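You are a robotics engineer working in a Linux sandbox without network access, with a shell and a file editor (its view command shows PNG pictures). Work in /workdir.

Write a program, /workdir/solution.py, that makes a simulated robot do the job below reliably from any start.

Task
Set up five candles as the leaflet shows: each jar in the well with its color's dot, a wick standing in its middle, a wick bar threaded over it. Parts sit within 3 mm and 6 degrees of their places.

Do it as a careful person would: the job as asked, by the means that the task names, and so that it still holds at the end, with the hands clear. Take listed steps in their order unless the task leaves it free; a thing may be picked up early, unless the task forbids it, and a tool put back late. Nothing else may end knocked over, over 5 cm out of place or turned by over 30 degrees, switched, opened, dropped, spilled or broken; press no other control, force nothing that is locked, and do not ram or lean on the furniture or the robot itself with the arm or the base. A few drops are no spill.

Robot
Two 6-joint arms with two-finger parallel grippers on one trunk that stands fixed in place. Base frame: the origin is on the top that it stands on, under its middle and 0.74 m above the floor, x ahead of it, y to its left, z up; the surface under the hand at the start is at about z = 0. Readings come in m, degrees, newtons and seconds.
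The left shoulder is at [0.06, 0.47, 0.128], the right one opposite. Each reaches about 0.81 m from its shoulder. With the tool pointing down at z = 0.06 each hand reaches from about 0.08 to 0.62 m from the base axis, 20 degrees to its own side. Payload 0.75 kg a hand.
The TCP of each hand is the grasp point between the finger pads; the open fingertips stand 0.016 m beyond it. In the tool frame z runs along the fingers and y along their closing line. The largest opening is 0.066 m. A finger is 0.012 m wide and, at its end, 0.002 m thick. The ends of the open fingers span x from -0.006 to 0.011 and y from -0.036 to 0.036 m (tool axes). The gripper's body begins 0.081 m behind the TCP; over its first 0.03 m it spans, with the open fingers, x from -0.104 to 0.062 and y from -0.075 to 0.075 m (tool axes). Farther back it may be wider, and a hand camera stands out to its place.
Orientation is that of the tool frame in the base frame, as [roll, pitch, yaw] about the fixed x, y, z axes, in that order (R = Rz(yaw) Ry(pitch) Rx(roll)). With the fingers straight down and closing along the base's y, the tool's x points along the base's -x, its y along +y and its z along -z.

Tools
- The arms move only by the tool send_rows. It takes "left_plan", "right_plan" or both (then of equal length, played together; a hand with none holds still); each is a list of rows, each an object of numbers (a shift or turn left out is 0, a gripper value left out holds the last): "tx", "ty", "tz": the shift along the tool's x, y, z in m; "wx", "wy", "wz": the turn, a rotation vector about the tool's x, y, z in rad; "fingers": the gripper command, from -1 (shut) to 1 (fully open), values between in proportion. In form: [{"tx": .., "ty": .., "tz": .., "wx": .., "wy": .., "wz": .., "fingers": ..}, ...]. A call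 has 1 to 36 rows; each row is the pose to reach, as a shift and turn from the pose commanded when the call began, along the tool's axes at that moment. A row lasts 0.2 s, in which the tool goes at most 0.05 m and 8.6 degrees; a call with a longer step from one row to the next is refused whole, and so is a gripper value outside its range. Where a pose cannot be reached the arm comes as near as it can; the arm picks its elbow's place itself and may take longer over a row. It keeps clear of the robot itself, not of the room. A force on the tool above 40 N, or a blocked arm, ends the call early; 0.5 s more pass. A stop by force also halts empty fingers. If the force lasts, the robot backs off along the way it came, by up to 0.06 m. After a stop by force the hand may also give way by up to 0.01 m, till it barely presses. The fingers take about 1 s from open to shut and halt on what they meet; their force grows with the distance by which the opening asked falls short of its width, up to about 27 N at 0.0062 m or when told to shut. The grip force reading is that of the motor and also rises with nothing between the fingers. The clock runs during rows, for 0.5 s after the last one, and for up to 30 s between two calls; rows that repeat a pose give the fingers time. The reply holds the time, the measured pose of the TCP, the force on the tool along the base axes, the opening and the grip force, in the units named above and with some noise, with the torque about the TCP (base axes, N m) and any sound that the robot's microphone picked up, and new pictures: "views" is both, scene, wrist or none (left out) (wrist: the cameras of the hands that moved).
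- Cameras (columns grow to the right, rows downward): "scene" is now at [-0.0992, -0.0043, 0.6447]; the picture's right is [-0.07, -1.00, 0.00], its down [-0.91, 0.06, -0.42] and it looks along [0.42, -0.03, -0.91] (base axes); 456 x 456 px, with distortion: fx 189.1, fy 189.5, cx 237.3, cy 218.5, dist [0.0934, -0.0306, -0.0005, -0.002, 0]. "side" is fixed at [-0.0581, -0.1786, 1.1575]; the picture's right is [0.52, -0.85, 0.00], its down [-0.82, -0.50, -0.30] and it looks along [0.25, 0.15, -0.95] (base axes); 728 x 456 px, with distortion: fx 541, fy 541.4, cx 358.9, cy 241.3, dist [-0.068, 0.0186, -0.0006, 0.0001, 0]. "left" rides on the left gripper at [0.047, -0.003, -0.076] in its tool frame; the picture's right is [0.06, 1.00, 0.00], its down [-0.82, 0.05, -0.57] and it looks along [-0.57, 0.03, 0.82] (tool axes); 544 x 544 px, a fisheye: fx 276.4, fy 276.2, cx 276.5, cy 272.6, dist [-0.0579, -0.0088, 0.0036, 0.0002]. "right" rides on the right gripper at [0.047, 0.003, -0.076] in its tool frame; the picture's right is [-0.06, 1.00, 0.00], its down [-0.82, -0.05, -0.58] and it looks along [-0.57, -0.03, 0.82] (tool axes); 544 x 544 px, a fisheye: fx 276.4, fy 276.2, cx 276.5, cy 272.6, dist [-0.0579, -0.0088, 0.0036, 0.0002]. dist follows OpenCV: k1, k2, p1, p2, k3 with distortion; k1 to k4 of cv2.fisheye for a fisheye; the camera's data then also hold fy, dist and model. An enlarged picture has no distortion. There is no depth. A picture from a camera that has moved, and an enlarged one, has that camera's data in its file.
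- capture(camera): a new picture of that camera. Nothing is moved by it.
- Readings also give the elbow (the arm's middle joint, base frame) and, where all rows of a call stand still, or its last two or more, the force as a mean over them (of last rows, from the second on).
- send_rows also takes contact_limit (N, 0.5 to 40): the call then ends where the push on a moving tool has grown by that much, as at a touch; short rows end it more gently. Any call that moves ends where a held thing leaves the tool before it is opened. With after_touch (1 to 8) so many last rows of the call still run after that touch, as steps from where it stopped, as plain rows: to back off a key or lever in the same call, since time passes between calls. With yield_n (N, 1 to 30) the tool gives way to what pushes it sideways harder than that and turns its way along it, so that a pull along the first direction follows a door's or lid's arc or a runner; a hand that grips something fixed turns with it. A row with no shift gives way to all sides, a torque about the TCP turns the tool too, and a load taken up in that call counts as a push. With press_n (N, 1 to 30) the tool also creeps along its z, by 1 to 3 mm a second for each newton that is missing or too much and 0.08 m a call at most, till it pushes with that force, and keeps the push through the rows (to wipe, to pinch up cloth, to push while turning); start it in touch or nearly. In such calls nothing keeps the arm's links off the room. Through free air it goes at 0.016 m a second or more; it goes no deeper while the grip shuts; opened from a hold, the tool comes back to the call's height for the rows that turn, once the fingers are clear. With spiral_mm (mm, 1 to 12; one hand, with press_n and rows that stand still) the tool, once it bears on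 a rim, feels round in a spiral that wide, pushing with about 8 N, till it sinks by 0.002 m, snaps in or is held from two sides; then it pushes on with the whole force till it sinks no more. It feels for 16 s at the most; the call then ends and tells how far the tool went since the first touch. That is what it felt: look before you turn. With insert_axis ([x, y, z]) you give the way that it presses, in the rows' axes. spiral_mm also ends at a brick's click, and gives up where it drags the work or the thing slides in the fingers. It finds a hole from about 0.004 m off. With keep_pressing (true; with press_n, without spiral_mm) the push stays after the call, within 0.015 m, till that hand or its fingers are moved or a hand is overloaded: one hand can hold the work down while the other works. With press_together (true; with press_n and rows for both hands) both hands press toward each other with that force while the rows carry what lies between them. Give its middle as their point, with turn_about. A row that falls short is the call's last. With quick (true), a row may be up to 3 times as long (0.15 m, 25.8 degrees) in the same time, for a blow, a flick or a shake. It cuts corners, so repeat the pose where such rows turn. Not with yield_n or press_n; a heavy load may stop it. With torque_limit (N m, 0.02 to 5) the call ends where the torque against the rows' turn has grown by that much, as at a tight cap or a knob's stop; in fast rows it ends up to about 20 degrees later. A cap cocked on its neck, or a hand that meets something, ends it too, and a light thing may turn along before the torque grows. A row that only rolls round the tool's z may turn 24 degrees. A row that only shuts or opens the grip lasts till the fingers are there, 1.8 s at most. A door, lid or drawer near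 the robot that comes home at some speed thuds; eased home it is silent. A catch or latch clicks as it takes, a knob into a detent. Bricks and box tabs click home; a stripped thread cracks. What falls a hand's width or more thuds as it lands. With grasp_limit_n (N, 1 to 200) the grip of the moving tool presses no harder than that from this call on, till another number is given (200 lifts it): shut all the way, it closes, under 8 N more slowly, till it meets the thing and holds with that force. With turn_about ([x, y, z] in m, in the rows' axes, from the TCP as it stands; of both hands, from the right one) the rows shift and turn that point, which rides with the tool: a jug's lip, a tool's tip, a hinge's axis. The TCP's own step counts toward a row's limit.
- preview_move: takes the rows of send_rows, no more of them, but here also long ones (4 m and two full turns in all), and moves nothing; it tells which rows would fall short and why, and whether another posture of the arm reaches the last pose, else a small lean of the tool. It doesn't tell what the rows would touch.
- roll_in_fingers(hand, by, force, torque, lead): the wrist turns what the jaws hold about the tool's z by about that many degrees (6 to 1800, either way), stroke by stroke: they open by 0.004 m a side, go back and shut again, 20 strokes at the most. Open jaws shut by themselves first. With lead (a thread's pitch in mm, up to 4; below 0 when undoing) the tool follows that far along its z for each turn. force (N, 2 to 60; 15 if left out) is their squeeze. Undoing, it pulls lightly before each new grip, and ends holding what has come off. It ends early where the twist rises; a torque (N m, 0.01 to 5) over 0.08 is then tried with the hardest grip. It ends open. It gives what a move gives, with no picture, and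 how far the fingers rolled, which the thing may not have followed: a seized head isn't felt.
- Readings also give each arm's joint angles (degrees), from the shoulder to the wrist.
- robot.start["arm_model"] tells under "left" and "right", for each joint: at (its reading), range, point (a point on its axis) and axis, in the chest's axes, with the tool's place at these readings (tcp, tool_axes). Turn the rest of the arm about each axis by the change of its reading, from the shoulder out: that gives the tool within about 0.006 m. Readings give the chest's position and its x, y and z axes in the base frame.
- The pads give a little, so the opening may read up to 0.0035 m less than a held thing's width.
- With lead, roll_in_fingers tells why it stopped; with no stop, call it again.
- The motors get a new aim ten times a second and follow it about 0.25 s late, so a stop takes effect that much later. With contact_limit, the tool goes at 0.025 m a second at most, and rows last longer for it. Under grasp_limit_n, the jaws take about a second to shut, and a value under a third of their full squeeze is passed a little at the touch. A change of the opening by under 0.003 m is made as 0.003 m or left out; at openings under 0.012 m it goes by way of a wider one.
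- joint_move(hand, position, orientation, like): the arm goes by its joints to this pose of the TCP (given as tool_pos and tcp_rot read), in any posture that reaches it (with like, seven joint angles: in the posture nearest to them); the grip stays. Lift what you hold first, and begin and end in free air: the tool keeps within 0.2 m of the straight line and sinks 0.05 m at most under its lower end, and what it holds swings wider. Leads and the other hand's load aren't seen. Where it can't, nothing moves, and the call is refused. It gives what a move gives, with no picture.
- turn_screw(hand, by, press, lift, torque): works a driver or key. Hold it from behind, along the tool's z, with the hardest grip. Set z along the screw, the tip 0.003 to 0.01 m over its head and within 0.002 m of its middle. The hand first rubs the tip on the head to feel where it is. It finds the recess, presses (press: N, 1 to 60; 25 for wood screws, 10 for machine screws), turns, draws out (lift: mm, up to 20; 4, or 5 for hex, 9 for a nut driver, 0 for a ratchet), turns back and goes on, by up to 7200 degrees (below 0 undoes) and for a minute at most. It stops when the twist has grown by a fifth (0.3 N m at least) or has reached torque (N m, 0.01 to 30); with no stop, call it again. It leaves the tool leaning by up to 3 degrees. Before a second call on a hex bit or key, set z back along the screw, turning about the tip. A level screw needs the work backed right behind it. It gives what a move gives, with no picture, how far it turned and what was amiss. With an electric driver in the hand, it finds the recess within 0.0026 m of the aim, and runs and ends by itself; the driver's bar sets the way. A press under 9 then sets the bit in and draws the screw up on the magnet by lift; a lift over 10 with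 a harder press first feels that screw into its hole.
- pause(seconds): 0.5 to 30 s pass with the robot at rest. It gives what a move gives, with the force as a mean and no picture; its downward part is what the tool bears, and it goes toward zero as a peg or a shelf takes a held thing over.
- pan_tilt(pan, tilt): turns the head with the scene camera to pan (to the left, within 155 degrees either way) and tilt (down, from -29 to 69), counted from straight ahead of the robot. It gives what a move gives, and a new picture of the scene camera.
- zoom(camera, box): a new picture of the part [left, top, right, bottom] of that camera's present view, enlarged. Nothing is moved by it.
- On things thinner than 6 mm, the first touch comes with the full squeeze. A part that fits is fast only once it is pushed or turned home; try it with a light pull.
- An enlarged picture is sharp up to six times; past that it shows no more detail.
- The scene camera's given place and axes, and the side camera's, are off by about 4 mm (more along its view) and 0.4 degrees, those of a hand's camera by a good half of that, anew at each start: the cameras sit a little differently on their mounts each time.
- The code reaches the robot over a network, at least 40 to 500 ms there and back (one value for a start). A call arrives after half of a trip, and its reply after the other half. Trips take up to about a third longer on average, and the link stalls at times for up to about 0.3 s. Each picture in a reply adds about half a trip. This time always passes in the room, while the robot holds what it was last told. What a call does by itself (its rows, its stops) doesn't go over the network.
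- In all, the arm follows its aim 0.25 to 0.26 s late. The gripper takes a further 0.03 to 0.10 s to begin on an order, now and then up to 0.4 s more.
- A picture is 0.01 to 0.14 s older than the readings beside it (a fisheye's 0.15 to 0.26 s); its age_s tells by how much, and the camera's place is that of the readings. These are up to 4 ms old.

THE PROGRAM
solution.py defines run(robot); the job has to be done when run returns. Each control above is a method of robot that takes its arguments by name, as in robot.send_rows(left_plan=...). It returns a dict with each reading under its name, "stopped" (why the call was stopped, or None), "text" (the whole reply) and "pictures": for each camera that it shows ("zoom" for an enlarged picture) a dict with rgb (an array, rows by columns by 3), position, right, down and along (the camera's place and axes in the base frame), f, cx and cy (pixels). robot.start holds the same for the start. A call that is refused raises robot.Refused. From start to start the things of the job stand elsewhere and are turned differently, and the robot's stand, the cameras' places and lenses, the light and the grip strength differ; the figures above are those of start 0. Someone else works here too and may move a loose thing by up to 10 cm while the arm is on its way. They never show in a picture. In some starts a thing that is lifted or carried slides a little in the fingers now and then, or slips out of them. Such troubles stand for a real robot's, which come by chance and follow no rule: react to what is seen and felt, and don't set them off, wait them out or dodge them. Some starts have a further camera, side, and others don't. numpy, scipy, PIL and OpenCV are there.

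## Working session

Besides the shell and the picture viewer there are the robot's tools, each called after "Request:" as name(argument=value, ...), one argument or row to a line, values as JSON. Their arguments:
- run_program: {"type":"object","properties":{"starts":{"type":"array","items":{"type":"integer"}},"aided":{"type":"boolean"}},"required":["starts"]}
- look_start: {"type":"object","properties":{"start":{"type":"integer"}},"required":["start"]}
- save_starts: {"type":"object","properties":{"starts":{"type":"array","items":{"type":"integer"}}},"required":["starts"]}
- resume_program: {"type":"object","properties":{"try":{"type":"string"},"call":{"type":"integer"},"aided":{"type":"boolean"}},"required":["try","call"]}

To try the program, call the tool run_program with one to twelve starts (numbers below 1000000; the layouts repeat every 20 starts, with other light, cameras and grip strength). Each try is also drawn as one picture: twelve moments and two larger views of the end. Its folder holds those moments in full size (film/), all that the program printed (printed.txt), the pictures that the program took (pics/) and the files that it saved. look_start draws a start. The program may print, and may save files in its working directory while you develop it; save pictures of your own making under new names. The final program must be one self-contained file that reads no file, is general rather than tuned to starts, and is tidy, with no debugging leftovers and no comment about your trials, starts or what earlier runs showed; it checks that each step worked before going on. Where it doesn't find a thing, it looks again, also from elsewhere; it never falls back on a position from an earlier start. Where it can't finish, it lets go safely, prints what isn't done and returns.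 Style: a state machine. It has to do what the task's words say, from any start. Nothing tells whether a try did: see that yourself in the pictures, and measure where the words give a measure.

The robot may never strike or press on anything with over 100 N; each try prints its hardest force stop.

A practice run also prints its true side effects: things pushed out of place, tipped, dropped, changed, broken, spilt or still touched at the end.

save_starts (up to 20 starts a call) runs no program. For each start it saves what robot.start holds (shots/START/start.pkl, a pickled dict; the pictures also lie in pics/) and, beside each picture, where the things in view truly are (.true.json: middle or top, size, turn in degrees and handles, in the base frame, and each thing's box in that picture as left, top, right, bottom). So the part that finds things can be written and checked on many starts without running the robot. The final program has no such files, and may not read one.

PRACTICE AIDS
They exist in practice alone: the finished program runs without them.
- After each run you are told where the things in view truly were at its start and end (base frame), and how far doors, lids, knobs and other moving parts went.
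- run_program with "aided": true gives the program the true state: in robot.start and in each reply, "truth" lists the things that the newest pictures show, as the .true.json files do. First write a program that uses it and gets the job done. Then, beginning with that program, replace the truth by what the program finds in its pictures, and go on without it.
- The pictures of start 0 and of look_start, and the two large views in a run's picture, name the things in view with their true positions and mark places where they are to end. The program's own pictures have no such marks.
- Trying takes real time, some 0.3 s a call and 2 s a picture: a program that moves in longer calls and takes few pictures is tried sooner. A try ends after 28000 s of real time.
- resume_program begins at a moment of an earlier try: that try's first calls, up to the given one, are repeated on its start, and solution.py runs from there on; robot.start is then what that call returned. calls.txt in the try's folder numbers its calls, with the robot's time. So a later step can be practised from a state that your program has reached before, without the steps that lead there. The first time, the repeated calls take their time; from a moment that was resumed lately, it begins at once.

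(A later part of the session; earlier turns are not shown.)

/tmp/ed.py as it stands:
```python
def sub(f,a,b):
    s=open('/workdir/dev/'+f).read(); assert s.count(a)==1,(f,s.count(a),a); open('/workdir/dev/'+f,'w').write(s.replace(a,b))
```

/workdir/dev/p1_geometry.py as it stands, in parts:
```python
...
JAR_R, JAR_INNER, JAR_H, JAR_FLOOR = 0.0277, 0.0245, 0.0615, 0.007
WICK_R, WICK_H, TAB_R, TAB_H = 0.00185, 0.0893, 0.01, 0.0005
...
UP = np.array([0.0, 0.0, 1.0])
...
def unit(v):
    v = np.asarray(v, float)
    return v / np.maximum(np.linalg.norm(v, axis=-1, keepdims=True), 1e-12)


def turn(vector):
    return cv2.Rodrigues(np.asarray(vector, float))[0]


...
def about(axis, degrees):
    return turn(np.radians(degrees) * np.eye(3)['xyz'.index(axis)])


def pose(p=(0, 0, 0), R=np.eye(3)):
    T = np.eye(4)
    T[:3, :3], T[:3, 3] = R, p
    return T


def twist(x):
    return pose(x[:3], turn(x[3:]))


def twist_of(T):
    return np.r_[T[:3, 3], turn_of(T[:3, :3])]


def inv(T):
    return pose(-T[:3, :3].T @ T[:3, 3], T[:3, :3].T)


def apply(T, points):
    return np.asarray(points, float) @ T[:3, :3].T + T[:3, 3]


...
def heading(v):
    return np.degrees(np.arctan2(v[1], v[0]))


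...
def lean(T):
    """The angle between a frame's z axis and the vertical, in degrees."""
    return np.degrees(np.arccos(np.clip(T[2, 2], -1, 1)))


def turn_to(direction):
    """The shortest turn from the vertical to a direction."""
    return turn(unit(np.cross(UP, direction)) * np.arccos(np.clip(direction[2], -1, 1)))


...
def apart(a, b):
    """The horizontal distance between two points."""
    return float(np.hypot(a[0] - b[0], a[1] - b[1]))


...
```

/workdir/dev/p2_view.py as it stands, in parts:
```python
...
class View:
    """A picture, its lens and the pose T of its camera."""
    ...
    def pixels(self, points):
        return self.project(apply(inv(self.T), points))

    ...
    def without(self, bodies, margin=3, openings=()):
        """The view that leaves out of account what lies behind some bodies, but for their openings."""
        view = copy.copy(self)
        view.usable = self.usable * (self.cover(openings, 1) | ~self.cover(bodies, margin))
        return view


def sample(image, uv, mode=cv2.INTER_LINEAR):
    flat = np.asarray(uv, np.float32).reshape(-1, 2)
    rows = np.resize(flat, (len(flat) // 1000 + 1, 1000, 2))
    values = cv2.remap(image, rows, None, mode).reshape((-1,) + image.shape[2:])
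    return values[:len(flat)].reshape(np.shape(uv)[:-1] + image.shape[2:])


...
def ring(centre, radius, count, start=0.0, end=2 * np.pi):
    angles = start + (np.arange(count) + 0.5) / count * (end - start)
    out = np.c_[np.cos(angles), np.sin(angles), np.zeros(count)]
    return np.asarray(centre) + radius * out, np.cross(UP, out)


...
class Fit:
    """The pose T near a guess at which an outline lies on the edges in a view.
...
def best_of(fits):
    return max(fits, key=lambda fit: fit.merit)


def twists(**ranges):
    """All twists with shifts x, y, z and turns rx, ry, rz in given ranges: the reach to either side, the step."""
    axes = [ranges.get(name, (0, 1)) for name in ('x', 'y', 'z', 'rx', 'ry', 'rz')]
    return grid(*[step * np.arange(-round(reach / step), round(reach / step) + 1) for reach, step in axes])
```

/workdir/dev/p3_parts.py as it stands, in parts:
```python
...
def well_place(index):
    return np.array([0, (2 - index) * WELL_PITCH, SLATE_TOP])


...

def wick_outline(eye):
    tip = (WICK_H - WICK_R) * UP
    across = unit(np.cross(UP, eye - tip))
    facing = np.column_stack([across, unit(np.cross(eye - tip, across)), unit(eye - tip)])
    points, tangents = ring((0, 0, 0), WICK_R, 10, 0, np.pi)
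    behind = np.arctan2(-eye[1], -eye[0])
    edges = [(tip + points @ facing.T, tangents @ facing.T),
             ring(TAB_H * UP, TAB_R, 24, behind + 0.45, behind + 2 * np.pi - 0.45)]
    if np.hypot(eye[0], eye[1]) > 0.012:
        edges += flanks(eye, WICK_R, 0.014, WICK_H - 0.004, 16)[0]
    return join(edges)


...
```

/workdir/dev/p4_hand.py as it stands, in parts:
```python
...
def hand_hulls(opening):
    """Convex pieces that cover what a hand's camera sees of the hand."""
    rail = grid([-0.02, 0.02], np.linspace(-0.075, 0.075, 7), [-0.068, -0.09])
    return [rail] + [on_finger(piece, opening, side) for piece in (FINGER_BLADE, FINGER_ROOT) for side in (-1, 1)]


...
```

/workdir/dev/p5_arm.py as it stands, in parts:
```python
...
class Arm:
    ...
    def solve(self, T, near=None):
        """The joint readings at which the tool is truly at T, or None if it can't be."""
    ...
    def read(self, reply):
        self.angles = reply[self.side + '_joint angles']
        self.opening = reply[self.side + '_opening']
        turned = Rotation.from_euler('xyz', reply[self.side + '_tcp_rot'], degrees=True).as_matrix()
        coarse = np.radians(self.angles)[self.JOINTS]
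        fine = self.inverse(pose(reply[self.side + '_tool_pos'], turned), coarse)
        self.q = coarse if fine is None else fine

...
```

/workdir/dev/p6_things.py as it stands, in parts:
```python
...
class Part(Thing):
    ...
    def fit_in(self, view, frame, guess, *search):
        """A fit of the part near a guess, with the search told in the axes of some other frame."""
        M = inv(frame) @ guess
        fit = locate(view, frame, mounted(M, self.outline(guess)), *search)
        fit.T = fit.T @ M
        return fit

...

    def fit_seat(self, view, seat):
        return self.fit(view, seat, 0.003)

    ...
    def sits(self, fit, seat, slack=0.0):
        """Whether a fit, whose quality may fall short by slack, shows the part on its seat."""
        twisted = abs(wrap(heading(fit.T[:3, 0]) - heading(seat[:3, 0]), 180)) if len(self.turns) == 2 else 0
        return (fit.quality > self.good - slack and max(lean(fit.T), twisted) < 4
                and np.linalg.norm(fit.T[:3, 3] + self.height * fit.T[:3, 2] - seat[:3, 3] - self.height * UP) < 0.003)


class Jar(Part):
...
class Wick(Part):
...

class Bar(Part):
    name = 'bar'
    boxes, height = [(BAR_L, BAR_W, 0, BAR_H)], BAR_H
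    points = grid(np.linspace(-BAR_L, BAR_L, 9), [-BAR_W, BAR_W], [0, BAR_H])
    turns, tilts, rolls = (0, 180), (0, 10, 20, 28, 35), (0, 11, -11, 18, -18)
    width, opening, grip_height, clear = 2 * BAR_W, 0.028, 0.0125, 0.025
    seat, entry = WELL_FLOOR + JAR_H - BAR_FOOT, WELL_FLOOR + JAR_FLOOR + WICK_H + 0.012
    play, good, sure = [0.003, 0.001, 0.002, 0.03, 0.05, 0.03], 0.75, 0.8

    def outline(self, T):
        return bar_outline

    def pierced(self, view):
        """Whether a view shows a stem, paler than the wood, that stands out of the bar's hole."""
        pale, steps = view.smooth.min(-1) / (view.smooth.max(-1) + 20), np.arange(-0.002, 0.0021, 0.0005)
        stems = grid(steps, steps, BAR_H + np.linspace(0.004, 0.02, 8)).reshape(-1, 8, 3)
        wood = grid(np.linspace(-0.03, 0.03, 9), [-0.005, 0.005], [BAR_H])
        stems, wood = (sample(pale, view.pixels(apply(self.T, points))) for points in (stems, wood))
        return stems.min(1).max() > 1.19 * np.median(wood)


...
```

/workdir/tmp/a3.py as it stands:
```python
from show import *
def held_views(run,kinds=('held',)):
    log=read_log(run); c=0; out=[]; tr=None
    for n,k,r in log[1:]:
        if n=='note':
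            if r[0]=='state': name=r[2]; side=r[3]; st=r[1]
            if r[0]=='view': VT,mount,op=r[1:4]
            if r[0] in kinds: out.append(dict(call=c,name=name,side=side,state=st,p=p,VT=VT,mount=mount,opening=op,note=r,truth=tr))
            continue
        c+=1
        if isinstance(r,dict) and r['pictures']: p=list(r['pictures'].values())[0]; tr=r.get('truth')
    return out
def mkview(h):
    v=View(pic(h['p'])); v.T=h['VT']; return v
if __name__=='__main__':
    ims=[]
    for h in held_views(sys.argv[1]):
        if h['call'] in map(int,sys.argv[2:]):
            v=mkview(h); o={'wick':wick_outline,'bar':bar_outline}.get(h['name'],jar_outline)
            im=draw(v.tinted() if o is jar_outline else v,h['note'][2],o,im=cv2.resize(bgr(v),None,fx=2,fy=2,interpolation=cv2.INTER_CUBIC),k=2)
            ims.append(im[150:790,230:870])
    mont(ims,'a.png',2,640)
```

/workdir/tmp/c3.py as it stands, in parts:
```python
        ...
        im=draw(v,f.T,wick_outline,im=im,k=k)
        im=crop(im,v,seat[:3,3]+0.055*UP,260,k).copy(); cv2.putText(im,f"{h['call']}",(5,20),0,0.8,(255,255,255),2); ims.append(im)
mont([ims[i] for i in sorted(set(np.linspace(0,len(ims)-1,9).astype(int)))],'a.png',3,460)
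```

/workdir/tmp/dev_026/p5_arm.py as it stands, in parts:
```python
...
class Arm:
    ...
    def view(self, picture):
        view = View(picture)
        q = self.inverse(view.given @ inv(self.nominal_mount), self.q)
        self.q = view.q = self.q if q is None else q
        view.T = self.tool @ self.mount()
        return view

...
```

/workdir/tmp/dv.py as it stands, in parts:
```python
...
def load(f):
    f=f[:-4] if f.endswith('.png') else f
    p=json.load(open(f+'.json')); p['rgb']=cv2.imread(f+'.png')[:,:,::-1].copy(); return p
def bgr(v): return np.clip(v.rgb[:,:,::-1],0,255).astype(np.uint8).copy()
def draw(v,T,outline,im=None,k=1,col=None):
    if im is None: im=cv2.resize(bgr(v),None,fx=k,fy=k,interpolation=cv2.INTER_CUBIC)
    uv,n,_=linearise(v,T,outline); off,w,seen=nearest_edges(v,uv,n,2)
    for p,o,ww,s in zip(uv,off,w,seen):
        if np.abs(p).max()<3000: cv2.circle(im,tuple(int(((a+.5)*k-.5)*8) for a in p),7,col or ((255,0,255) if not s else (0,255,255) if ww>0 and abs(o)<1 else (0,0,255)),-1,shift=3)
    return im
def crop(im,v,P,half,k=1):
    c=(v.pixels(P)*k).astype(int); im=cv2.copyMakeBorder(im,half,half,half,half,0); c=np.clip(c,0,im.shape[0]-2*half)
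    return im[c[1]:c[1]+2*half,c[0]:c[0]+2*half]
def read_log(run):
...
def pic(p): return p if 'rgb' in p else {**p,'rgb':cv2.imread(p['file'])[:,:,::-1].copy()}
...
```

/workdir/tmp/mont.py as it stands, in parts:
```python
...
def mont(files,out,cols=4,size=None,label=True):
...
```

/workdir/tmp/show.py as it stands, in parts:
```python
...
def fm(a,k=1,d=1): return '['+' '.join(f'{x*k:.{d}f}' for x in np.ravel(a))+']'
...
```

View /workdir/tmp/a.png

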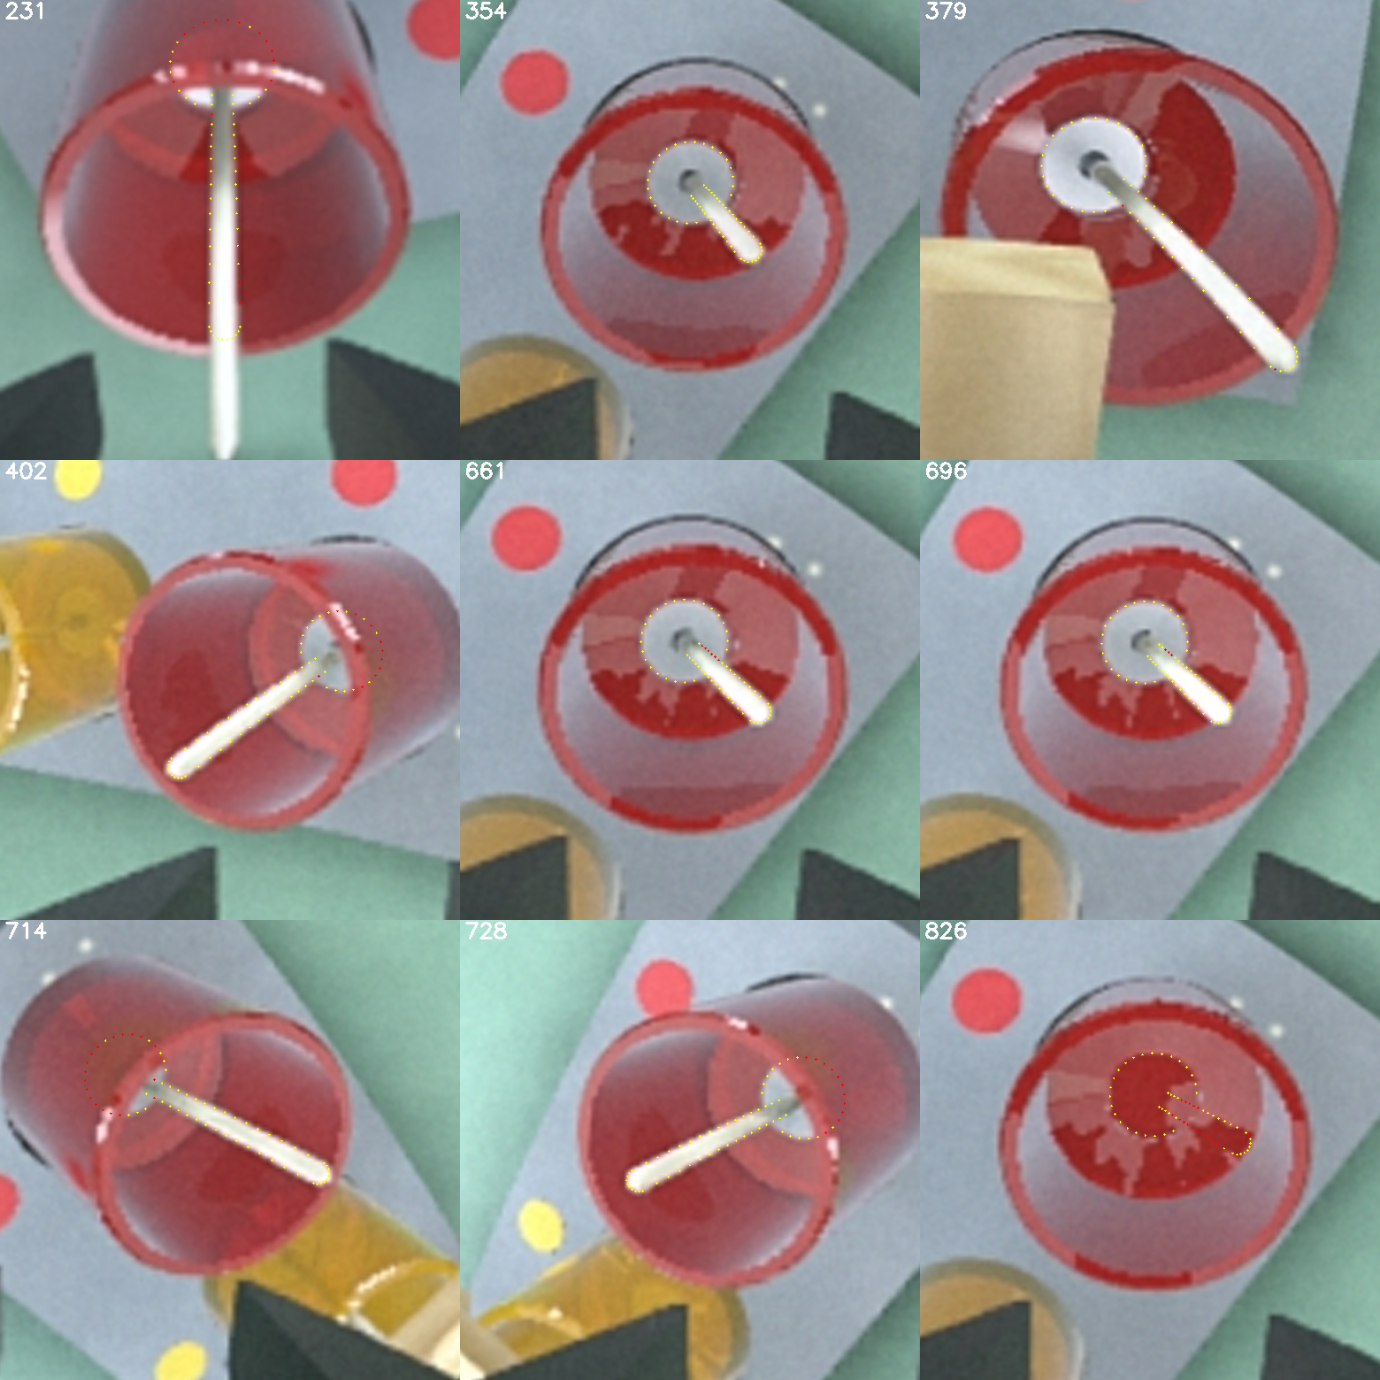

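```bash
cd /workdir/tmp && cat > c4.py <<'E'
from a3 import *
run='037_start73'
log=read_log(run); slate=[r for n,k,r in log[1:] if n=='note' and r[0]=='survey'][0][1]
seat=slate@pose((0,well_place(0)[1],Wick.seat)); ims=[]
foot=seat[:3,3]+(0.0001,-0.0023,0.0005); tip=apply(seat,WICK_H*UP)+(0.0046,0.0101,-0.0005); L=pose(foot,turn_to(unit(tip-foot)))
for h in held_views(run,('view',)):
    if h['call'] in(226,228,231,321,1050,1052,1117,1162,1164):
        v=mkview(h); k=3; im=cv2.resize(bgr(v),None,fx=k,fy=k,interpolation=cv2.INTER_CUBIC)
        if h['call']<400:
            im=draw(v,L,wick_outline,im=im,k=k,col=(255,0,0)); im=draw(v,seat,wick_outline,im=im,k=k,col=(0,255,0))
            im=crop(im,v,seat[:3,3]+0.06*UP,300,k).copy()
        else: im=im[300:1200,400:1300].copy()
        cv2.putText(im,f"{h['call']}",(5,30),0,1,(255,255,255),2); ims.append(im)
mont(ims,'a.png',4,350)
E
python3 c4.py; python3 show.py 037_start73 1037 1180 state,held,down,align,near,lose,plan | cut -c1-120 | grep -v "'choose'" | (head -32; echo ...; tail -22)
```

```text
1037 plan bar left cost6.8 tilt35 at[413 54 20] goal[267 57 65]
1037 state ('approach', 'bar', 'left', 0)
1040 near p107 q0.93 [0.1 -3.9 -1.4][0.0 0.0 0.5] lean0.1
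1042 near p107 q0.85 [-2.1 -3.3 -2.2][-1.0 0.7 0.0] lean1.2
1042 state ('take', 'bar', 'left', 0)
1050 state ('lift', 'bar', 'left', 0)
1052 held p108 q0.79 [-0.6 -1.0 -0.8][-0.4 0.4 -0.2] lean0.4 open15.4
1052 state ('carry', 'bar', 'left', 0)
1056 state ('thread_bar', 'bar', 'left', 0)
1058 held p108 q0.72 [0.5 0.1 -0.4][0.1 -0.2 0.1] lean0.2 open15.4
1062 held p109 q0.74 [-0.1 0.0 0.1][0.1 0.0 -0.0] lean0.5 open15.4
1062 align [-0.3 0.0 2.0][-0.1 -0.5 -0.1]
1064 held p109 q0.78 [0.2 0.0 -0.1][0.0 -0.1 -0.0] lean0.3 open15.4
1064 down 0.0 [1.9 -1.5 1.7][0.3 0.1 -0.1] lag[0.05 0.51 0.08 0.39 -0.09 0.02]
1065 state ('thread_bar', 'bar', 'left', 0)
1067 held p109 q0.77 [-0.1 -0.0 0.0][-0.1 0.0 -0.1] lean0.4 open15.4
1070 held p110 q0.74 [-0.0 -0.0 0.0][0.0 -0.0 -0.0] lean0.3 open15.4
1070 align [0.2 -0.3 -0.2][0.2 0.1 0.3]
1072 held p110 q0.77 [0.0 -0.0 -0.0][-0.0 -0.0 0.0] lean0.5 open15.4
1072 down 0.0 [1.0 -0.3 1.1][0.2 -0.4 -0.5] lag[0.04 0.74 -0.16 0.38 0.04 0.07]
1073 state ('thread_bar', 'bar', 'left', 0)
1075 held p110 q0.77 [0.1 -0.0 -0.0][-0.1 -0.0 -0.0] lean0.3 open15.4
1078 held p110 q0.72 [0.1 0.0 -0.1][-0.0 -0.0 0.0] lean0.1 open15.4
1078 align [-0.2 -0.0 1.6][0.1 0.1 -0.2]
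1080 held p111 q0.76 [-0.1 0.0 0.1][0.1 0.0 0.0] lean0.6 open15.4
1080 down 0.0 [1.5 -0.6 0.9][0.4 -0.5 -0.2] lag[0.01 0.69 -0.36 0.59 0.15 -0.14]
1081 state ('thread_bar', 'bar', 'left', 0)
1083 held p111 q0.76 [-0.1 -0.0 0.1][-0.1 0.0 -0.0] lean0.2 open15.4
1086 held p111 q0.77 [0.2 0.0 -0.1][-0.0 -0.1 -0.0] lean0.3 open15.4
1086 align [-0.3 0.4 -0.1][0.2 0.2 0.1]
1088 held p111 q0.76 [-0.0 0.0 0.0][0.2 0.0 -0.0] lean0.8 open15.4
1088 down 0.0 [2.4 -0.6 1.1][0.5 -0.6 -0.4] lag[0.13 0.75 -0.30 0.53 0.17 -0.08]
...
```

View /workdir/tmp/a.png

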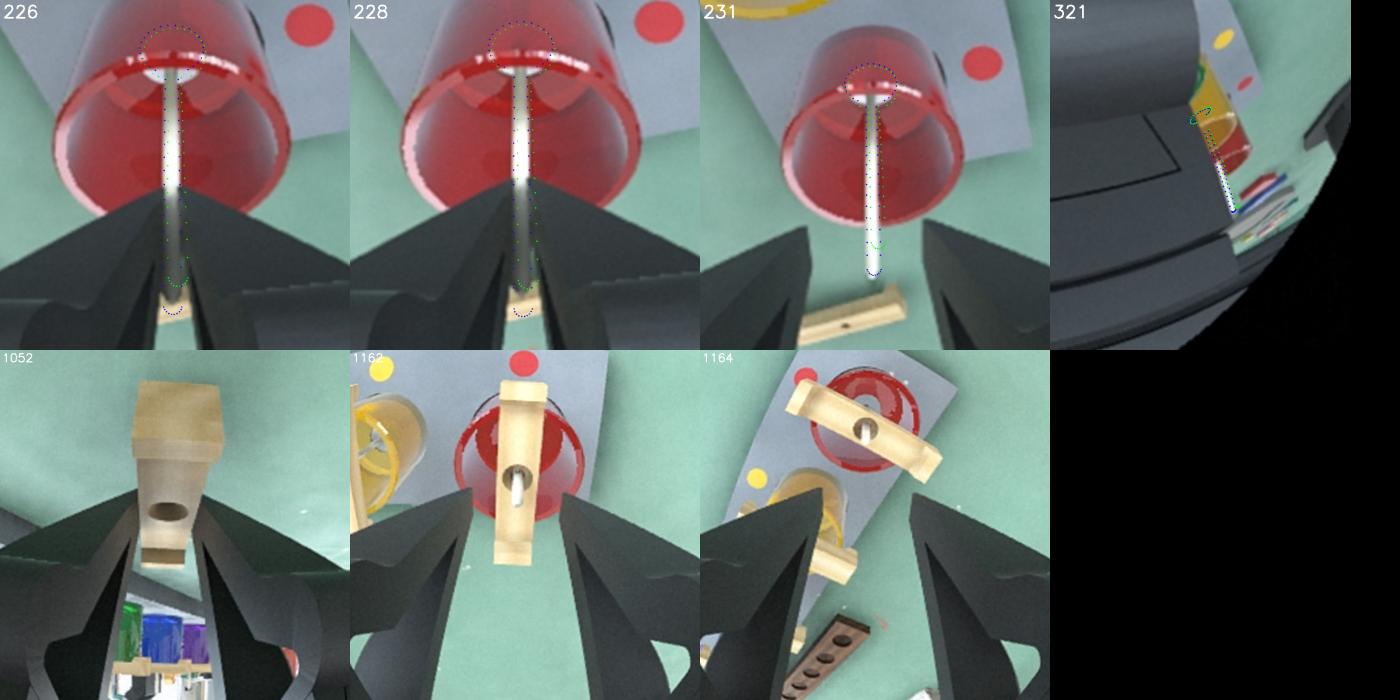

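```bash
cd /workdir/tmp && cat > c5.py <<'E'
from a3 import *
def ev(view,T):
    pale=view.smooth.min(-1); eye=apply(inv(T),view.T[:3,3]); tip=(WICK_H-WICK_R)*UP
    across=unit(np.cross(UP,eye-tip)); onward=unit(np.cross(eye-tip,across))
    axis=np.linspace(0.035,WICK_H-WICK_R,12)[:,None]*UP
    g=lambda P: sample(pale,view.pixels(apply(T,P)))
    c=g(axis); l=g(axis+2.2*WICK_R*across); r=g(axis-2.2*WICK_R*across); b=g(tip+np.array([[2.2],[3]])*WICK_R*onward)
    return np.median(c),np.median(c-np.maximum(l,r)),np.median(c-np.minimum(l,r)),c[-2]-b.min(),np.degrees(np.arccos(unit(eye-tip)[2]))
data=[]
for run in sorted(glob.glob('/workdir/runs/03[267]_*')):
    name=run.split('/')[-1]; log=read_log(name); slate=[r for n,k,r in log[1:] if n=='note' and r[0]=='survey'][0][1]
    c=0
    for n,k,r in log[1:]:
        if n!='note':
            c+=1
            if isinstance(r,dict) and r['pictures']: p=list(r['pictures'].values())[0]
            continue
        if r[0]=='state': st=r
        if r[0]=='view': VT,mount,op=r[1:4]
        T=None
        if st[4] is not None: seat=slate@pose((0,well_place(st[4])[1],Wick.seat))
        if r[0]=='tip': T=r[3]
        elif r[0]=='check' and st[2]=='wick': T=pose(seat[:3,3]+r[2][:3],turn(r[2][3:])@seat[:3,:3])
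        elif r[0]=='near' and st[2]=='wick': T=r[2]
        if T is not None:
            v=View(pic(p)); v.T=VT
            data.append(dict(run=name,call=c,kind=r[0],q=r[1],T=T,seat=seat,p=p,VT=VT,mount=mount,op=op,ev=ev(v,T)))
pickle.dump(data,open('wicks.pkl','wb'))
for kind in('check','tip','near'):
    E=np.array([d['ev'] for d in data if d['kind']==kind and d['run'] not in('037_start73','032_start51')])
    print(kind,len(E)); print(np.percentile(E,[0,1,5,50,100],axis=0))
for d in data:
    if d['run']=='037_start73' and (d['call'] in(231,339,341,354,362,377,395,406,640,664,680,752,826,857,877,880,919,923) or 925<d['call']<965): print(d['call'],d['kind'],f"{d['q']:.2f}",fm(d['ev'],1,0))
E
python3 c5.py
```

```text
check 125
[[183.16 130.08 135.17  65.37  17.03]
 [186.08 140.85 147.77  85.51  17.26]
 [212.99 151.02 156.69  94.41  17.96]
 [244.64 177.55 186.76 178.51  20.35]
 [254.39 206.5  217.11 205.03  54.08]]
tip 125
[[177.14 103.6  123.22  82.69  10.73]
 [183.19 104.17 133.53  85.55  10.86]
 [188.12 115.14 142.66  97.11  11.4 ]
 [239.15 154.35 181.93 159.12  14.09]
 [254.62 194.99 224.17 217.24  39.35]]
near 252
[[132.89  74.44  77.7    7.33  15.28]
 [172.21  86.03  90.47  55.78  15.66]
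 [193.36 112.81 130.17  92.99  16.81]
 [227.95 162.69 168.89 144.14  23.24]
 [253.66 187.19 190.83 207.94  56.47]]
231 check 0.88 [250 181 183 6 46]
339 tip 0.65 [51 -8 -0 -68 14]
341 tip 0.75 [254 178 195 54 19]
354 check 0.74 [85 -3 25 3 21]
354 near 0.74 [85 -3 25 3 21]
362 check 0.71 [177 -14 9 142 5]
377 tip 0.58 [63 -37 -1 28 22]
395 check 0.97 [213 133 134 160 37]
395 near 0.97 [213 133 134 160 37]
406 check 0.91 [178 -48 -10 95 5]
640 tip 0.52 [128 89 94 -69 40]
664 check 0.91 [191 -50 -8 99 5]
680 tip 0.61 [50 -3 1 -61 31]
752 tip 0.64 [59 -40 -1 28 22]
826 check 0.70 [40 -49 -15 -62 16]
857 tip 0.39 [60 -2 0 -72 36]
877 check 0.70 [114 -10 0 -15 42]
877 near 0.70 [114 -10 0 -15 42]
880 check 0.61 [120 -29 26 -12 36]
880 near 0.61 [120 -29 26 -12 36]
919 check 0.69 [78 -29 16 -41 17]
919 near 0.69 [78 -29 16 -41 17]
923 check 0.61 [86 -13 7 -21 61]
923 near 0.61 [86 -13 7 -21 61]
927 near 0.73 [251 114 116 88 125]
938 near 0.83 [251 116 117 101 128]
940 near 0.83 [253 115 117 105 135]
956 near 0.97 [253 111 113 95 94]
959 near 0.95 [251 113 118 100 97]
961 near 0.98 [240 111 114 102 93]
```

```bash
cd /tmp && python3 - <<'E'
from ed import sub
f='p6_things.py'
s=open('/workdir/dev/'+f).read()
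a=s.index('    def fit_seat(self, view, seat):\n        """A fit of the wick in a jar'); b=s.index('class Bar(Part)')
sub(f,s[a:b],'''    def vetted(self, view, fit):
        """The fit, marked down unless the picture is paler on its stem than beside that and beyond its tip."""
        tip, facing = wick_tip(apply(inv(fit.T), view.T[:3, 3]))
        across, onward = 2.2 * WICK_R * facing.T[:2]
        stem = np.linspace(0.035 * UP, tip, 12)
        on, left, right, beyond = (sample(view.smooth, view.pixels(apply(fit.T, points))).min(1) for points in
                                   (stem, stem + across, stem - across, [tip + onward, tip + 1.4 * onward]))
        shown = np.clip(min(np.median(on - np.maximum(left, right)), on[-2] - beyond.min()) / 30, 0, 1)
        fit.quality, fit.merit = fit.quality * (1 + shown) / 2, fit.merit - 50 * (1 - shown)
        return fit

    def fit(self, view, *search):
        return self.vetted(view, super().fit(view, *search))

    def fit_seat(self, view, seat):
        """A fit of the wick in a jar, where it stands upright or askew, or leans on the rim."""
        rim = seat[:3, 3] + (JAR_H - JAR_FLOOR) * UP
        view = view.without([Jar.points + rim - JAR_H * UP], 1, [ring(rim, JAR_INNER, 24)[0]])
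        fits = [self.fit(view, seat, 0.003)]
        if not self.sits(fits[0], seat):
            fits.append(self.fit(view, seat, 0.015))
            fits += [self.fit(view, seat @ twist(x), 0.004, 1) for x in twists(rx=(0.24, 0.06), ry=(0.24, 0.06))]
            swings = twists(y=(0.002, 0.001), z=(0.0045, 0.0015), rx=(0.24, 0.03), ry=(0.14, 0.035))
            for yaw in range(0, 360, 12):
                rest = pose(rim, about('z', yaw)) @ pose((JAR_INNER - WICK_R, 0, 0), about('y', 31))
                fit = self.fit_in(view, rest, rest @ pose(-0.058 * UP), [0.0003, 0.003, 0.002, 0.1, 0.1, 1e-4], swings)
                fits.append(self.vetted(view, fit))
        fit = best_of(fits)
        fit.T = pose(fit.place, turn_to(fit.T[:3, 2]))
        return fit


''')
sub('p3_parts.py','''def wick_outline(eye):
    tip = (WICK_H - WICK_R) * UP
    across = unit(np.cross(UP, eye - tip))
    facing = np.column_stack([across, unit(np.cross(eye - tip, across)), unit(eye - tip)])
''','''def wick_tip(eye):
    """The middle of a wick's round tip, and its axes as seen: across the stem, along it, toward the eye."""
    tip = (WICK_H - WICK_R) * UP
    across = unit(np.cross(UP, eye - tip))
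    return tip, np.column_stack([across, unit(np.cross(eye - tip, across)), unit(eye - tip)])


def wick_outline(eye):
    tip, facing = wick_tip(eye)
''')
E
cd /workdir/tmp && cat > c6.py <<'E'
from a3 import *
data=pickle.load(open('wicks.pkl','rb')); w=Wick(); t0=time.time(); n=0;bad=0
for d in data:
    if d['kind']=='near' or d['kind']=='tip' and d['run']!='037_start73': continue
    v=View(pic(d['p'])); v.T=d['VT']; tool=d['VT']@inv(d['mount']); v=v.without([apply(tool,h) for h in hand_hulls(d['op'])])
    seat=d['seat']; t=time.time(); f=w.fit_seat(v,seat) if d['kind']=='check' else w.fit(v,seat,0.003); ok=w.sits(f,seat); n+=1
    sick=d['run']=='037_start73' and apart(seat[:3,3],(0.267,0.057))<0.02 and d['call']<1000
    if not ok or sick: print(d['run'],d['call'],d['kind'],ok,f'q{d["q"]:.2f}->{f.quality:.2f}','foot',fm(f.place-seat[:3,3],1000),'tip',fm(apply(f.T,WICK_H*UP)-apply(seat,WICK_H*UP),1000),f'{time.time()-t:.1f}s')
print(n)
E
python3 c6.py; python3 show.py 037_start70 0 600 state,foot,down,held,align,jar,check | awk '/insert_wick/{c++} /wick/{on=1} on' | grep -B32 -A3 "'recover'" | cut -c1-120
```

```text
032_start51 276 check False q0.92->0.94 foot [-0.9 0.4 -0.0] tip [6.8 1.3 -0.4] 3.1s
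032_start51 298 check False q0.98->1.00 foot [-0.5 -0.2 0.1] tip [10.2 5.0 -0.7] 3.6s
037_start73 231 check False q0.88->0.94 foot [0.4 -0.8 -0.7] tip [6.0 12.6 -1.9] 3.2s
037_start73 339 tip False q0.65->0.33 foot [-0.1 -2.4 -0.5] tip [-1.6 -2.4 -0.5] 0.1s
037_start73 341 tip False q0.75->0.39 foot [0.1 -1.9 -0.1] tip [-1.1 -0.2 -0.2] 0.1s
037_start73 354 check False q0.74->1.00 foot [-0.0 -2.4 0.5] tip [4.4 10.2 -0.5] 3.6s
037_start73 358 check False q0.77->0.98 foot [0.3 -2.8 0.2] tip [5.4 9.7 -0.9] 3.1s
037_start73 362 check False q0.71->1.00 foot [-0.2 -2.2 0.7] tip [4.5 10.2 -0.3] 3.6s
037_start73 377 tip False q0.58->0.30 foot [0.0 -2.2 1.2] tip [1.4 -1.9 1.2] 0.0s
037_start73 379 tip False q0.58->0.40 foot [0.1 -1.7 0.2] tip [-2.2 1.4 0.1] 0.0s
037_start73 392 check False q0.73->0.92 foot [0.1 -2.5 0.5] tip [4.6 10.1 -0.5] 3.2s
037_start73 395 check False q0.97->0.96 foot [-0.6 -2.6 0.0] tip [4.4 9.8 -1.0] 3.9s
037_start73 398 check False q0.76->0.97 foot [-0.1 -2.4 0.4] tip [4.6 10.2 -0.6] 3.2s
037_start73 402 check False q0.81->0.98 foot [0.3 -3.0 0.0] tip [5.0 9.7 -1.0] 3.7s
037_start73 406 check False q0.91->0.97 foot [0.1 -2.2 0.3] tip [4.7 10.2 -0.6] 3.2s
037_start73 640 tip False q0.52->0.25 foot [-3.0 2.4 -0.7] tip [-3.1 1.9 -0.7] 0.0s
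037_start73 642 tip False q0.40->0.20 foot [2.1 1.5 -0.2] tip [2.2 2.0 -0.2] 0.0s
037_start73 661 check False q0.68->0.91 foot [0.1 -2.3 0.2] tip [4.5 10.0 -0.7] 3.3s
037_start73 664 check False q0.91->0.95 foot [0.1 -2.1 0.7] tip [4.6 10.0 -0.3] 3.4s
037_start73 680 tip False q0.61->0.27 foot [0.3 -2.3 -0.3] tip [0.3 -1.5 -0.3] 0.1s
037_start73 682 tip False q0.59->0.30 foot [0.5 -1.7 0.1] tip [0.1 -0.7 0.1] 0.0s
037_start73 696 check False q0.69->0.95 foot [0.2 -2.3 0.4] tip [4.6 10.1 -0.6] 3.9s
037_start73 700 check False q0.76->0.96 foot [0.2 -2.7 0.4] tip [8.8 5.6 -0.4] 3.2s
037_start73 702 check False q0.63->0.97 foot [0.4 -2.9 -0.6] tip [-4.5 16.7 -2.9] 3.5s
037_start73 706 check False q0.70->1.00 foot [0.4 -2.5 0.3] tip [4.2 10.5 -0.8] 3.3s
037_start73 710 check False q1.00->1.00 foot [-0.5 -2.0 0.1] tip [5.5 9.5 -0.9] 3.5s
037_start73 714 check False q0.83->0.96 foot [0.3 -3.3 0.4] tip [6.6 3.8 -0.1] 3.5s
037_start73 717 check False q0.64->0.97 foot [0.1 -2.7 0.2] tip [4.7 10.0 -0.8] 3.8s
037_start73 720 check False q0.68->1.00 foot [3.9 -5.7 0.6] tip [5.6 9.3 -0.7] 3.7s
037_start73 724 check False q0.75->1.00 foot [0.9 -1.9 -0.1] tip [5.6 10.5 -1.1] 3.5s
037_start73 728 check False q0.87->1.00 foot [-0.3 -2.5 0.3] tip [4.4 9.8 -0.7] 3.6s
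037_start73 731 check False q0.75->0.91 foot [0.1 -2.4 0.4] tip [4.7 10.0 -0.6] 3.4s
037_start73 735 check False q0.85->0.98 foot [0.7 -3.1 -0.3] tip [5.8 9.2 -1.3] 3.6s
037_start73 739 check False q0.91->1.00 foot [-0.0 -2.3 0.7] tip [4.7 10.0 -0.3] 3.6s
037_start73 752 tip False q0.64->0.31 foot [0.1 -2.2 0.6] tip [0.7 -1.9 0.6] 0.0s
037_start73 826 check False q0.70->0.39 foot [0.3 0.4 0.5] tip [12.0 16.2 -1.7] 3.7s
037_start73 857 tip False q0.39->0.21 foot [1.2 0.3 0.1] tip [1.4 0.1 0.1] 0.0s
037_start73 859 tip False q0.42->0.20 foot [0.8 0.3 -0.8] tip [0.2 0.5 -0.8] 0.0s
037_start73 877 check False q0.70->0.55 foot [0.5 0.6 0.4] tip [-22.9 8.1 -3.0] 3.5s
037_start73 880 check False q0.61->0.30 foot [-15.1 13.0 0.2] tip [-15.3 13.2 0.2] 3.4s
037_start73 919 check False q0.69->0.34 foot [-17.0 -14.3 0.0] tip [-17.3 -14.5 0.0] 3.6s
037_start73 923 check False q0.61->0.31 foot [-0.6 -1.4 -1.6] tip [24.9 22.0 -8.6] 3.6s
185
272 held p302 q0.79 [0.1 0.2 -0.7][0.1 -0.1 -0.0] lean0.4 open2.3
272 align [-0.9 -0.5 1.1][0.1 -0.4 0.2]
274 held p304 q0.82 [0.1 0.1 -0.5][0.1 -0.0 -0.0] lean0.4 open2.3
274 align [-0.8 -0.5 1.5][0.1 -0.4 0.2]
280 held p310 q0.85 [0.0 0.0 -0.1][0.0 -0.0 -0.0] lean0.4 open2.3
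280 align [-0.3 -0.4 1.5][0.0 -0.4 0.2]
282 held p312 q0.85 [0.5 0.2 -0.2][0.2 -0.3 -0.0] lean1.6 open2.3
282 down 0.0 [-1.7 -0.5 -2.0][-0.3 1.6 -0.1] lag[-0.01 0.31 -0.27 -0.04 -0.04 0.25]
282 foot p312 [-2.0 -0.7 8.0]
283 state ('insert_wick', 'wick', 'right', 3)
284 held p314 q0.85 [1.1 0.6 -0.1][0.5 -0.8 0.0] lean0.7 open2.3
287 held p317 q0.86 [-0.1 0.1 -0.2][0.1 0.0 -0.0] lean0.6 open2.3
287 align [0.1 -0.5 -0.3][0.2 -0.6 0.2]
289 held p319 q0.82 [-0.1 -0.3 1.9][-0.3 0.1 0.0] lean2.9 open2.3
289 down 0.0 [-2.5 -0.9 0.4][-1.4 2.5 -0.3] lag[-0.31 0.34 -0.22 0.17 -0.05 -0.19]
289 foot p319 [-2.0 -0.6 8.0]
290 state ('insert_wick', 'wick', 'right', 3)
291 held p321 q0.82 [0.1 -0.0 0.0][-0.1 -0.1 0.0] lean0.5 open2.3
295 held p326 q0.85 [0.2 0.4 -2.0][0.4 -0.1 -0.0] lean0.5 open2.3
295 align [-0.7 -1.0 1.6][-0.1 -0.5 -0.1]
298 held p329 q0.80 [-0.0 -0.1 0.5][-0.1 0.0 0.0] lean0.7 open2.3
298 align [0.1 0.7 0.9][0.1 -0.7 0.2]
300 held p331 q0.80 [1.1 0.6 -0.6][0.5 -0.8 -0.0] lean1.3 open2.3
300 down 0.0 [-1.5 -0.5 -2.3][-0.2 1.3 -0.2] lag[-0.39 0.38 -0.35 0.17 0.08 -0.24]
300 foot p331 [-2.1 -0.8 8.0]
301 state ('insert_wick', 'wick', 'right', 3)
302 held p333 q0.83 [0.4 0.1 -0.0][0.1 -0.3 -0.0] lean0.2 open2.3
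306 held p337 q0.83 [-0.1 0.1 0.2][-0.0 0.0 -0.0] lean0.8 open2.3
306 align [0.6 0.3 -0.2][0.3 -0.8 -0.3]
308 held p339 q0.77 [-0.0 0.1 0.1][0.1 0.0 -0.0] lean2.6 open2.3
308 down 0.0 [-1.8 -0.7 -1.8][-1.0 2.4 -0.1] lag[-0.17 0.15 -0.16 0.16 0.11 -0.45]
308 foot p339 [-1.7 -0.6 8.0]
309 state ('recover', 'wick', 'right', 3)
310 state ('lift', 'wick', 'right', 3)
312 held p343 q0.85 [0.7 0.3 -0.6][0.3 -0.5 -0.0] lean0.0 open2.3
312 state ('carry', 'wick', 'right', 3)
```

```bash
cd /workdir/tmp && python3 show.py 032_start51 262 299 state,foot,down,held,align,check,settle | grep -v "'choose\|'approach\|'take\|'carry\|'lift" | cut -c1-120; cat > c7.py <<'E'
from show import *
rows=[]
for run in sorted(sum([glob.glob(f'/workdir/runs/{a}_*') for a in sys.argv[1:]],[])):
    name=run.split('/')[-1]; log=read_log(name); c=0; downs=[]
    for n,k,r in log[1:]:
        if n!='note':
            c+=1
            if isinstance(r,dict) and 'right_force' in r: last=r
            continue
        if r[0]=='state': st=r
        if r[0]=='held': held=r
        if st[1]=='insert_wick' and r[0]=='down':
            R=Rotation.from_euler('xyz',last[st[3]+'_tcp_rot'],degrees=True).as_matrix(); hd=heading(-R[:,0]); Z=about('z',-hd)
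            downs.append((name,c,st[3],np.degrees(np.arccos(-R[2,2])),Z@r[2][:3]*1000,np.degrees(Z@r[2][3:]),held[1],np.degrees(r[3][1])))
        if st[1]=='check' and r[0]=='check' and downs: rows.append((*downs[-1],len(downs),Z@r[2][:3]*1000)); downs=[]
A=np.array([[r[3],*r[4],*r[5][:2],r[6],r[7],r[8],*r[9][:2]] for r in rows]); print(len(A)); print('tilt fwd side z rx ry q lag1 tries | fwd side after')
print(np.percentile(A,[0,5,25,50,75,95,100],axis=0))
for r,a in zip(rows,A):
    if (r[0][-2:],r[1]//10) in(('51',27),('51',29),('73',22)): print(r[0],r[1],a)
print(Counter(A[:,8]))
E
python3 c7.py 032 036 037
```

```text
263 held p295 q0.86 [-0.1 -0.1 0.3][-0.1 0.1 0.0] lean0.0 open2.5
263 settle 0 [3.4 4.1 -15.8][0.0 -0.0 0.1]
264 settle 1 [-3.3 -2.9 0.6][0.1 0.0 0.4]
265 settle 2 [1.3 -0.2 -0.4][-0.2 0.0 -0.1]
266 settle 3 [-1.7 -2.0 0.0][-0.6 0.5 0.1]
267 settle 4 [-1.2 -1.4 0.0][-0.4 0.4 0.1]
268 settle 5 [-1.0 -1.2 0.3][-0.4 0.4 0.1]
269 settle 6 [-0.5 -0.6 0.4][-0.4 0.3 0.1]
270 settle 7 [-0.2 -0.4 0.4][-0.3 0.2 0.1]
271 held p303 q0.79 [-0.0 0.1 -0.3][0.1 0.0 0.0] lean0.4 open2.5
271 align [-0.1 -0.4 0.8][-0.4 0.2 0.0]
273 held p305 q0.82 [-0.3 -0.2 2.7][0.0 0.5 -0.0] lean1.2 open2.5
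273 down 0.0 [-1.4 -1.0 1.8][-0.3 1.1 -0.1] lag[-0.05 0.68 -0.41 -0.03 0.01 0.08]
273 foot p305 [-1.2 -0.8 8.0]
273 state ('release', 'wick', 'right', 3)
275 state ('check', 'wick', 'right', 3)
276 check p309 q0.92 [-0.7 0.3 0.0][1.4 1.6 -0.0]
281 settle 0 [0.5 0.7 -0.3][0.2 -0.2 0.3]
282 settle 0 [0.6 -0.1 1.3][0.1 0.0 0.1]
285 held p318 q0.85 [0.0 -0.0 1.1][0.3 0.1 -0.0] lean0.3 open2.5
287 state ('insert_wick', 'wick', 'right', 4)
288 held p321 q0.82 [0.5 0.2 -2.1][0.2 -0.4 0.0] lean0.4 open2.5
290 held p323 q0.85 [-0.1 0.1 0.0][0.2 0.1 -0.0] lean0.2 open2.5
290 settle 0 [6.4 3.6 -15.6][-0.1 -0.2 0.0]
291 settle 1 [-5.1 -2.6 -0.2][-0.1 -0.2 0.3]
292 settle 2 [-0.2 -0.2 -0.9][0.0 0.0 -0.0]
293 held p326 q0.80 [0.0 0.1 -0.1][0.1 -0.0 0.0] lean0.1 open2.5
293 align [-0.2 -0.2 -0.6][-0.0 0.0 0.0]
295 held p328 q0.74 [0.1 0.2 -0.2][-0.1 -0.2 0.0] lean1.4 open2.5
295 down 0.0 [-0.7 -0.3 -1.1][-0.8 1.1 -0.0] lag[0.03 0.81 -0.46 -0.03 0.23 0.07]
295 foot p328 [-1.1 -0.6 8.0]
295 state ('release', 'wick', 'right', 4)
297 state ('check', 'wick', 'right', 4)
298 check p331 q0.98 [-0.3 -0.2 0.5][-0.3 0.9 -0.0]
136
tilt fwd side z rx ry q lag1 tries | fwd side after
[[ 0.41 -1.66 -1.24 -3.43 -0.52 -0.14  0.67 -0.42  1.   -1.58 -1.11]
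 [ 1.19 -0.98 -0.62 -2.27 -0.34  0.22  0.71 -0.22  1.   -1.29 -0.86]
 [ 2.32 -0.64 -0.3  -1.44 -0.16  0.62  0.79 -0.02  1.   -0.31 -0.33]
 [ 3.06 -0.19 -0.05 -0.71  0.04  0.93  0.8   0.16  1.    0.12  0.05]
 [ 4.96  0.15  0.27  0.12  0.19  1.35  0.83  0.43  1.    0.54  0.47]
 [20.11  0.69  0.51  1.14  0.45  1.84  0.88  0.72  2.    1.24  1.  ]
 [29.53  1.28  1.47  1.77  0.97  2.    0.91  1.35  6.    1.7   1.32]]
032_start51 273 [ 2.44 -1.66  0.33  1.77  0.57  1.01  0.82  0.68  1.   -0.25  0.67]
032_start51 295 [ 3.38 -0.72  0.08 -1.11 -0.07  1.37  0.74  0.81  1.   -0.38  0.04]
037_start73 228 [21.46 -0.97 -0.1   1.09  0.18  0.62  0.77  0.16  1.    1.7  -0.79]
Counter({np.float64(1.0): 116, np.float64(2.0): 16, np.float64(3.0): 2, np.float64(6.0): 1, np.float64(4.0): 1})
```

```bash
cd /workdir/tmp && cat > c8.py <<'E'
from a3 import *
data=pickle.load(open('wicks.pkl','rb'))
def tab(eye): return ring(TAB_H*UP,TAB_R,60)
def multi(ds,T0,mask_T):
    vs=[]
    for d in ds:
        v=View(pic(d['p'])); v.T=d['VT']; seat=d['seat']; rim=seat[:3,3]+(JAR_H-JAR_FLOOR)*UP
        stem=apply(mask_T,np.vstack([ring(z*UP,0.0025,6)[0] for z in(0,0.089)]))
        vs.append(v.without([Jar.points+rim-JAR_H*UP],1,[ring(rim,JAR_INNER-0.001,24)[0]]).without([stem],2))
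    T=T0
    for it in range(6):
        H=np.zeros((2,2)); g=np.zeros(2); fs=[]
        for v in vs:
            f=Fit(v,T,tab,[0.002,0.002,0.0003,0.3,0.3,1e-4],(3,2,2)); x=twist_of(inv(T)@f.T)
            C=np.linalg.inv(f.information+np.diag(1/np.array([0.002,0.002,0.0003,0.3,0.3,1e-4])**2))[3:5,3:5]; W=np.linalg.inv(C); H+=W; g+=W@x[3:5]
        T=T@twist(np.r_[0,0,0,np.linalg.solve(H,g),0])
    return T
ds=[d for d in data if d['run']=='037_start73' and d['kind']!='near' and 330<d['call']<760 and apart(d['seat'][:3,3],(0.267,0.057))<0.02]
seat=ds[0]['seat']; foot=seat[:3,3]+(0.0001,-0.0023,0.0005); tip=apply(seat,WICK_H*UP)+(0.0046,0.0101,-0.0005); L=pose(foot,turn_to(unit(tip-foot)))
print('stem axis',L[:3,2])
for T0 in (L,pose(foot)):
    T=multi(ds,T0,L); print('tab normal',T[:3,2],lean(T))
ims=[]
for d in ds:
    if d['call'] in(379,395,402,640,680,714):
        v=View(pic(d['p'])); v.T=d['VT']; k=10; im=cv2.resize(bgr(v),None,fx=k,fy=k,interpolation=cv2.INTER_CUBIC)
        ims.append(crop(im,v,foot+0.01*UP,260,k).copy())
mont(ims,'a.png',3,420)
E
python3 c8.py
```

```text
stem axis [0.05 0.14 0.99]
tab normal [0.02 0.13 0.99] 7.6615010214388155
tab normal [0.02 0.13 0.99] 7.64000286753079
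```

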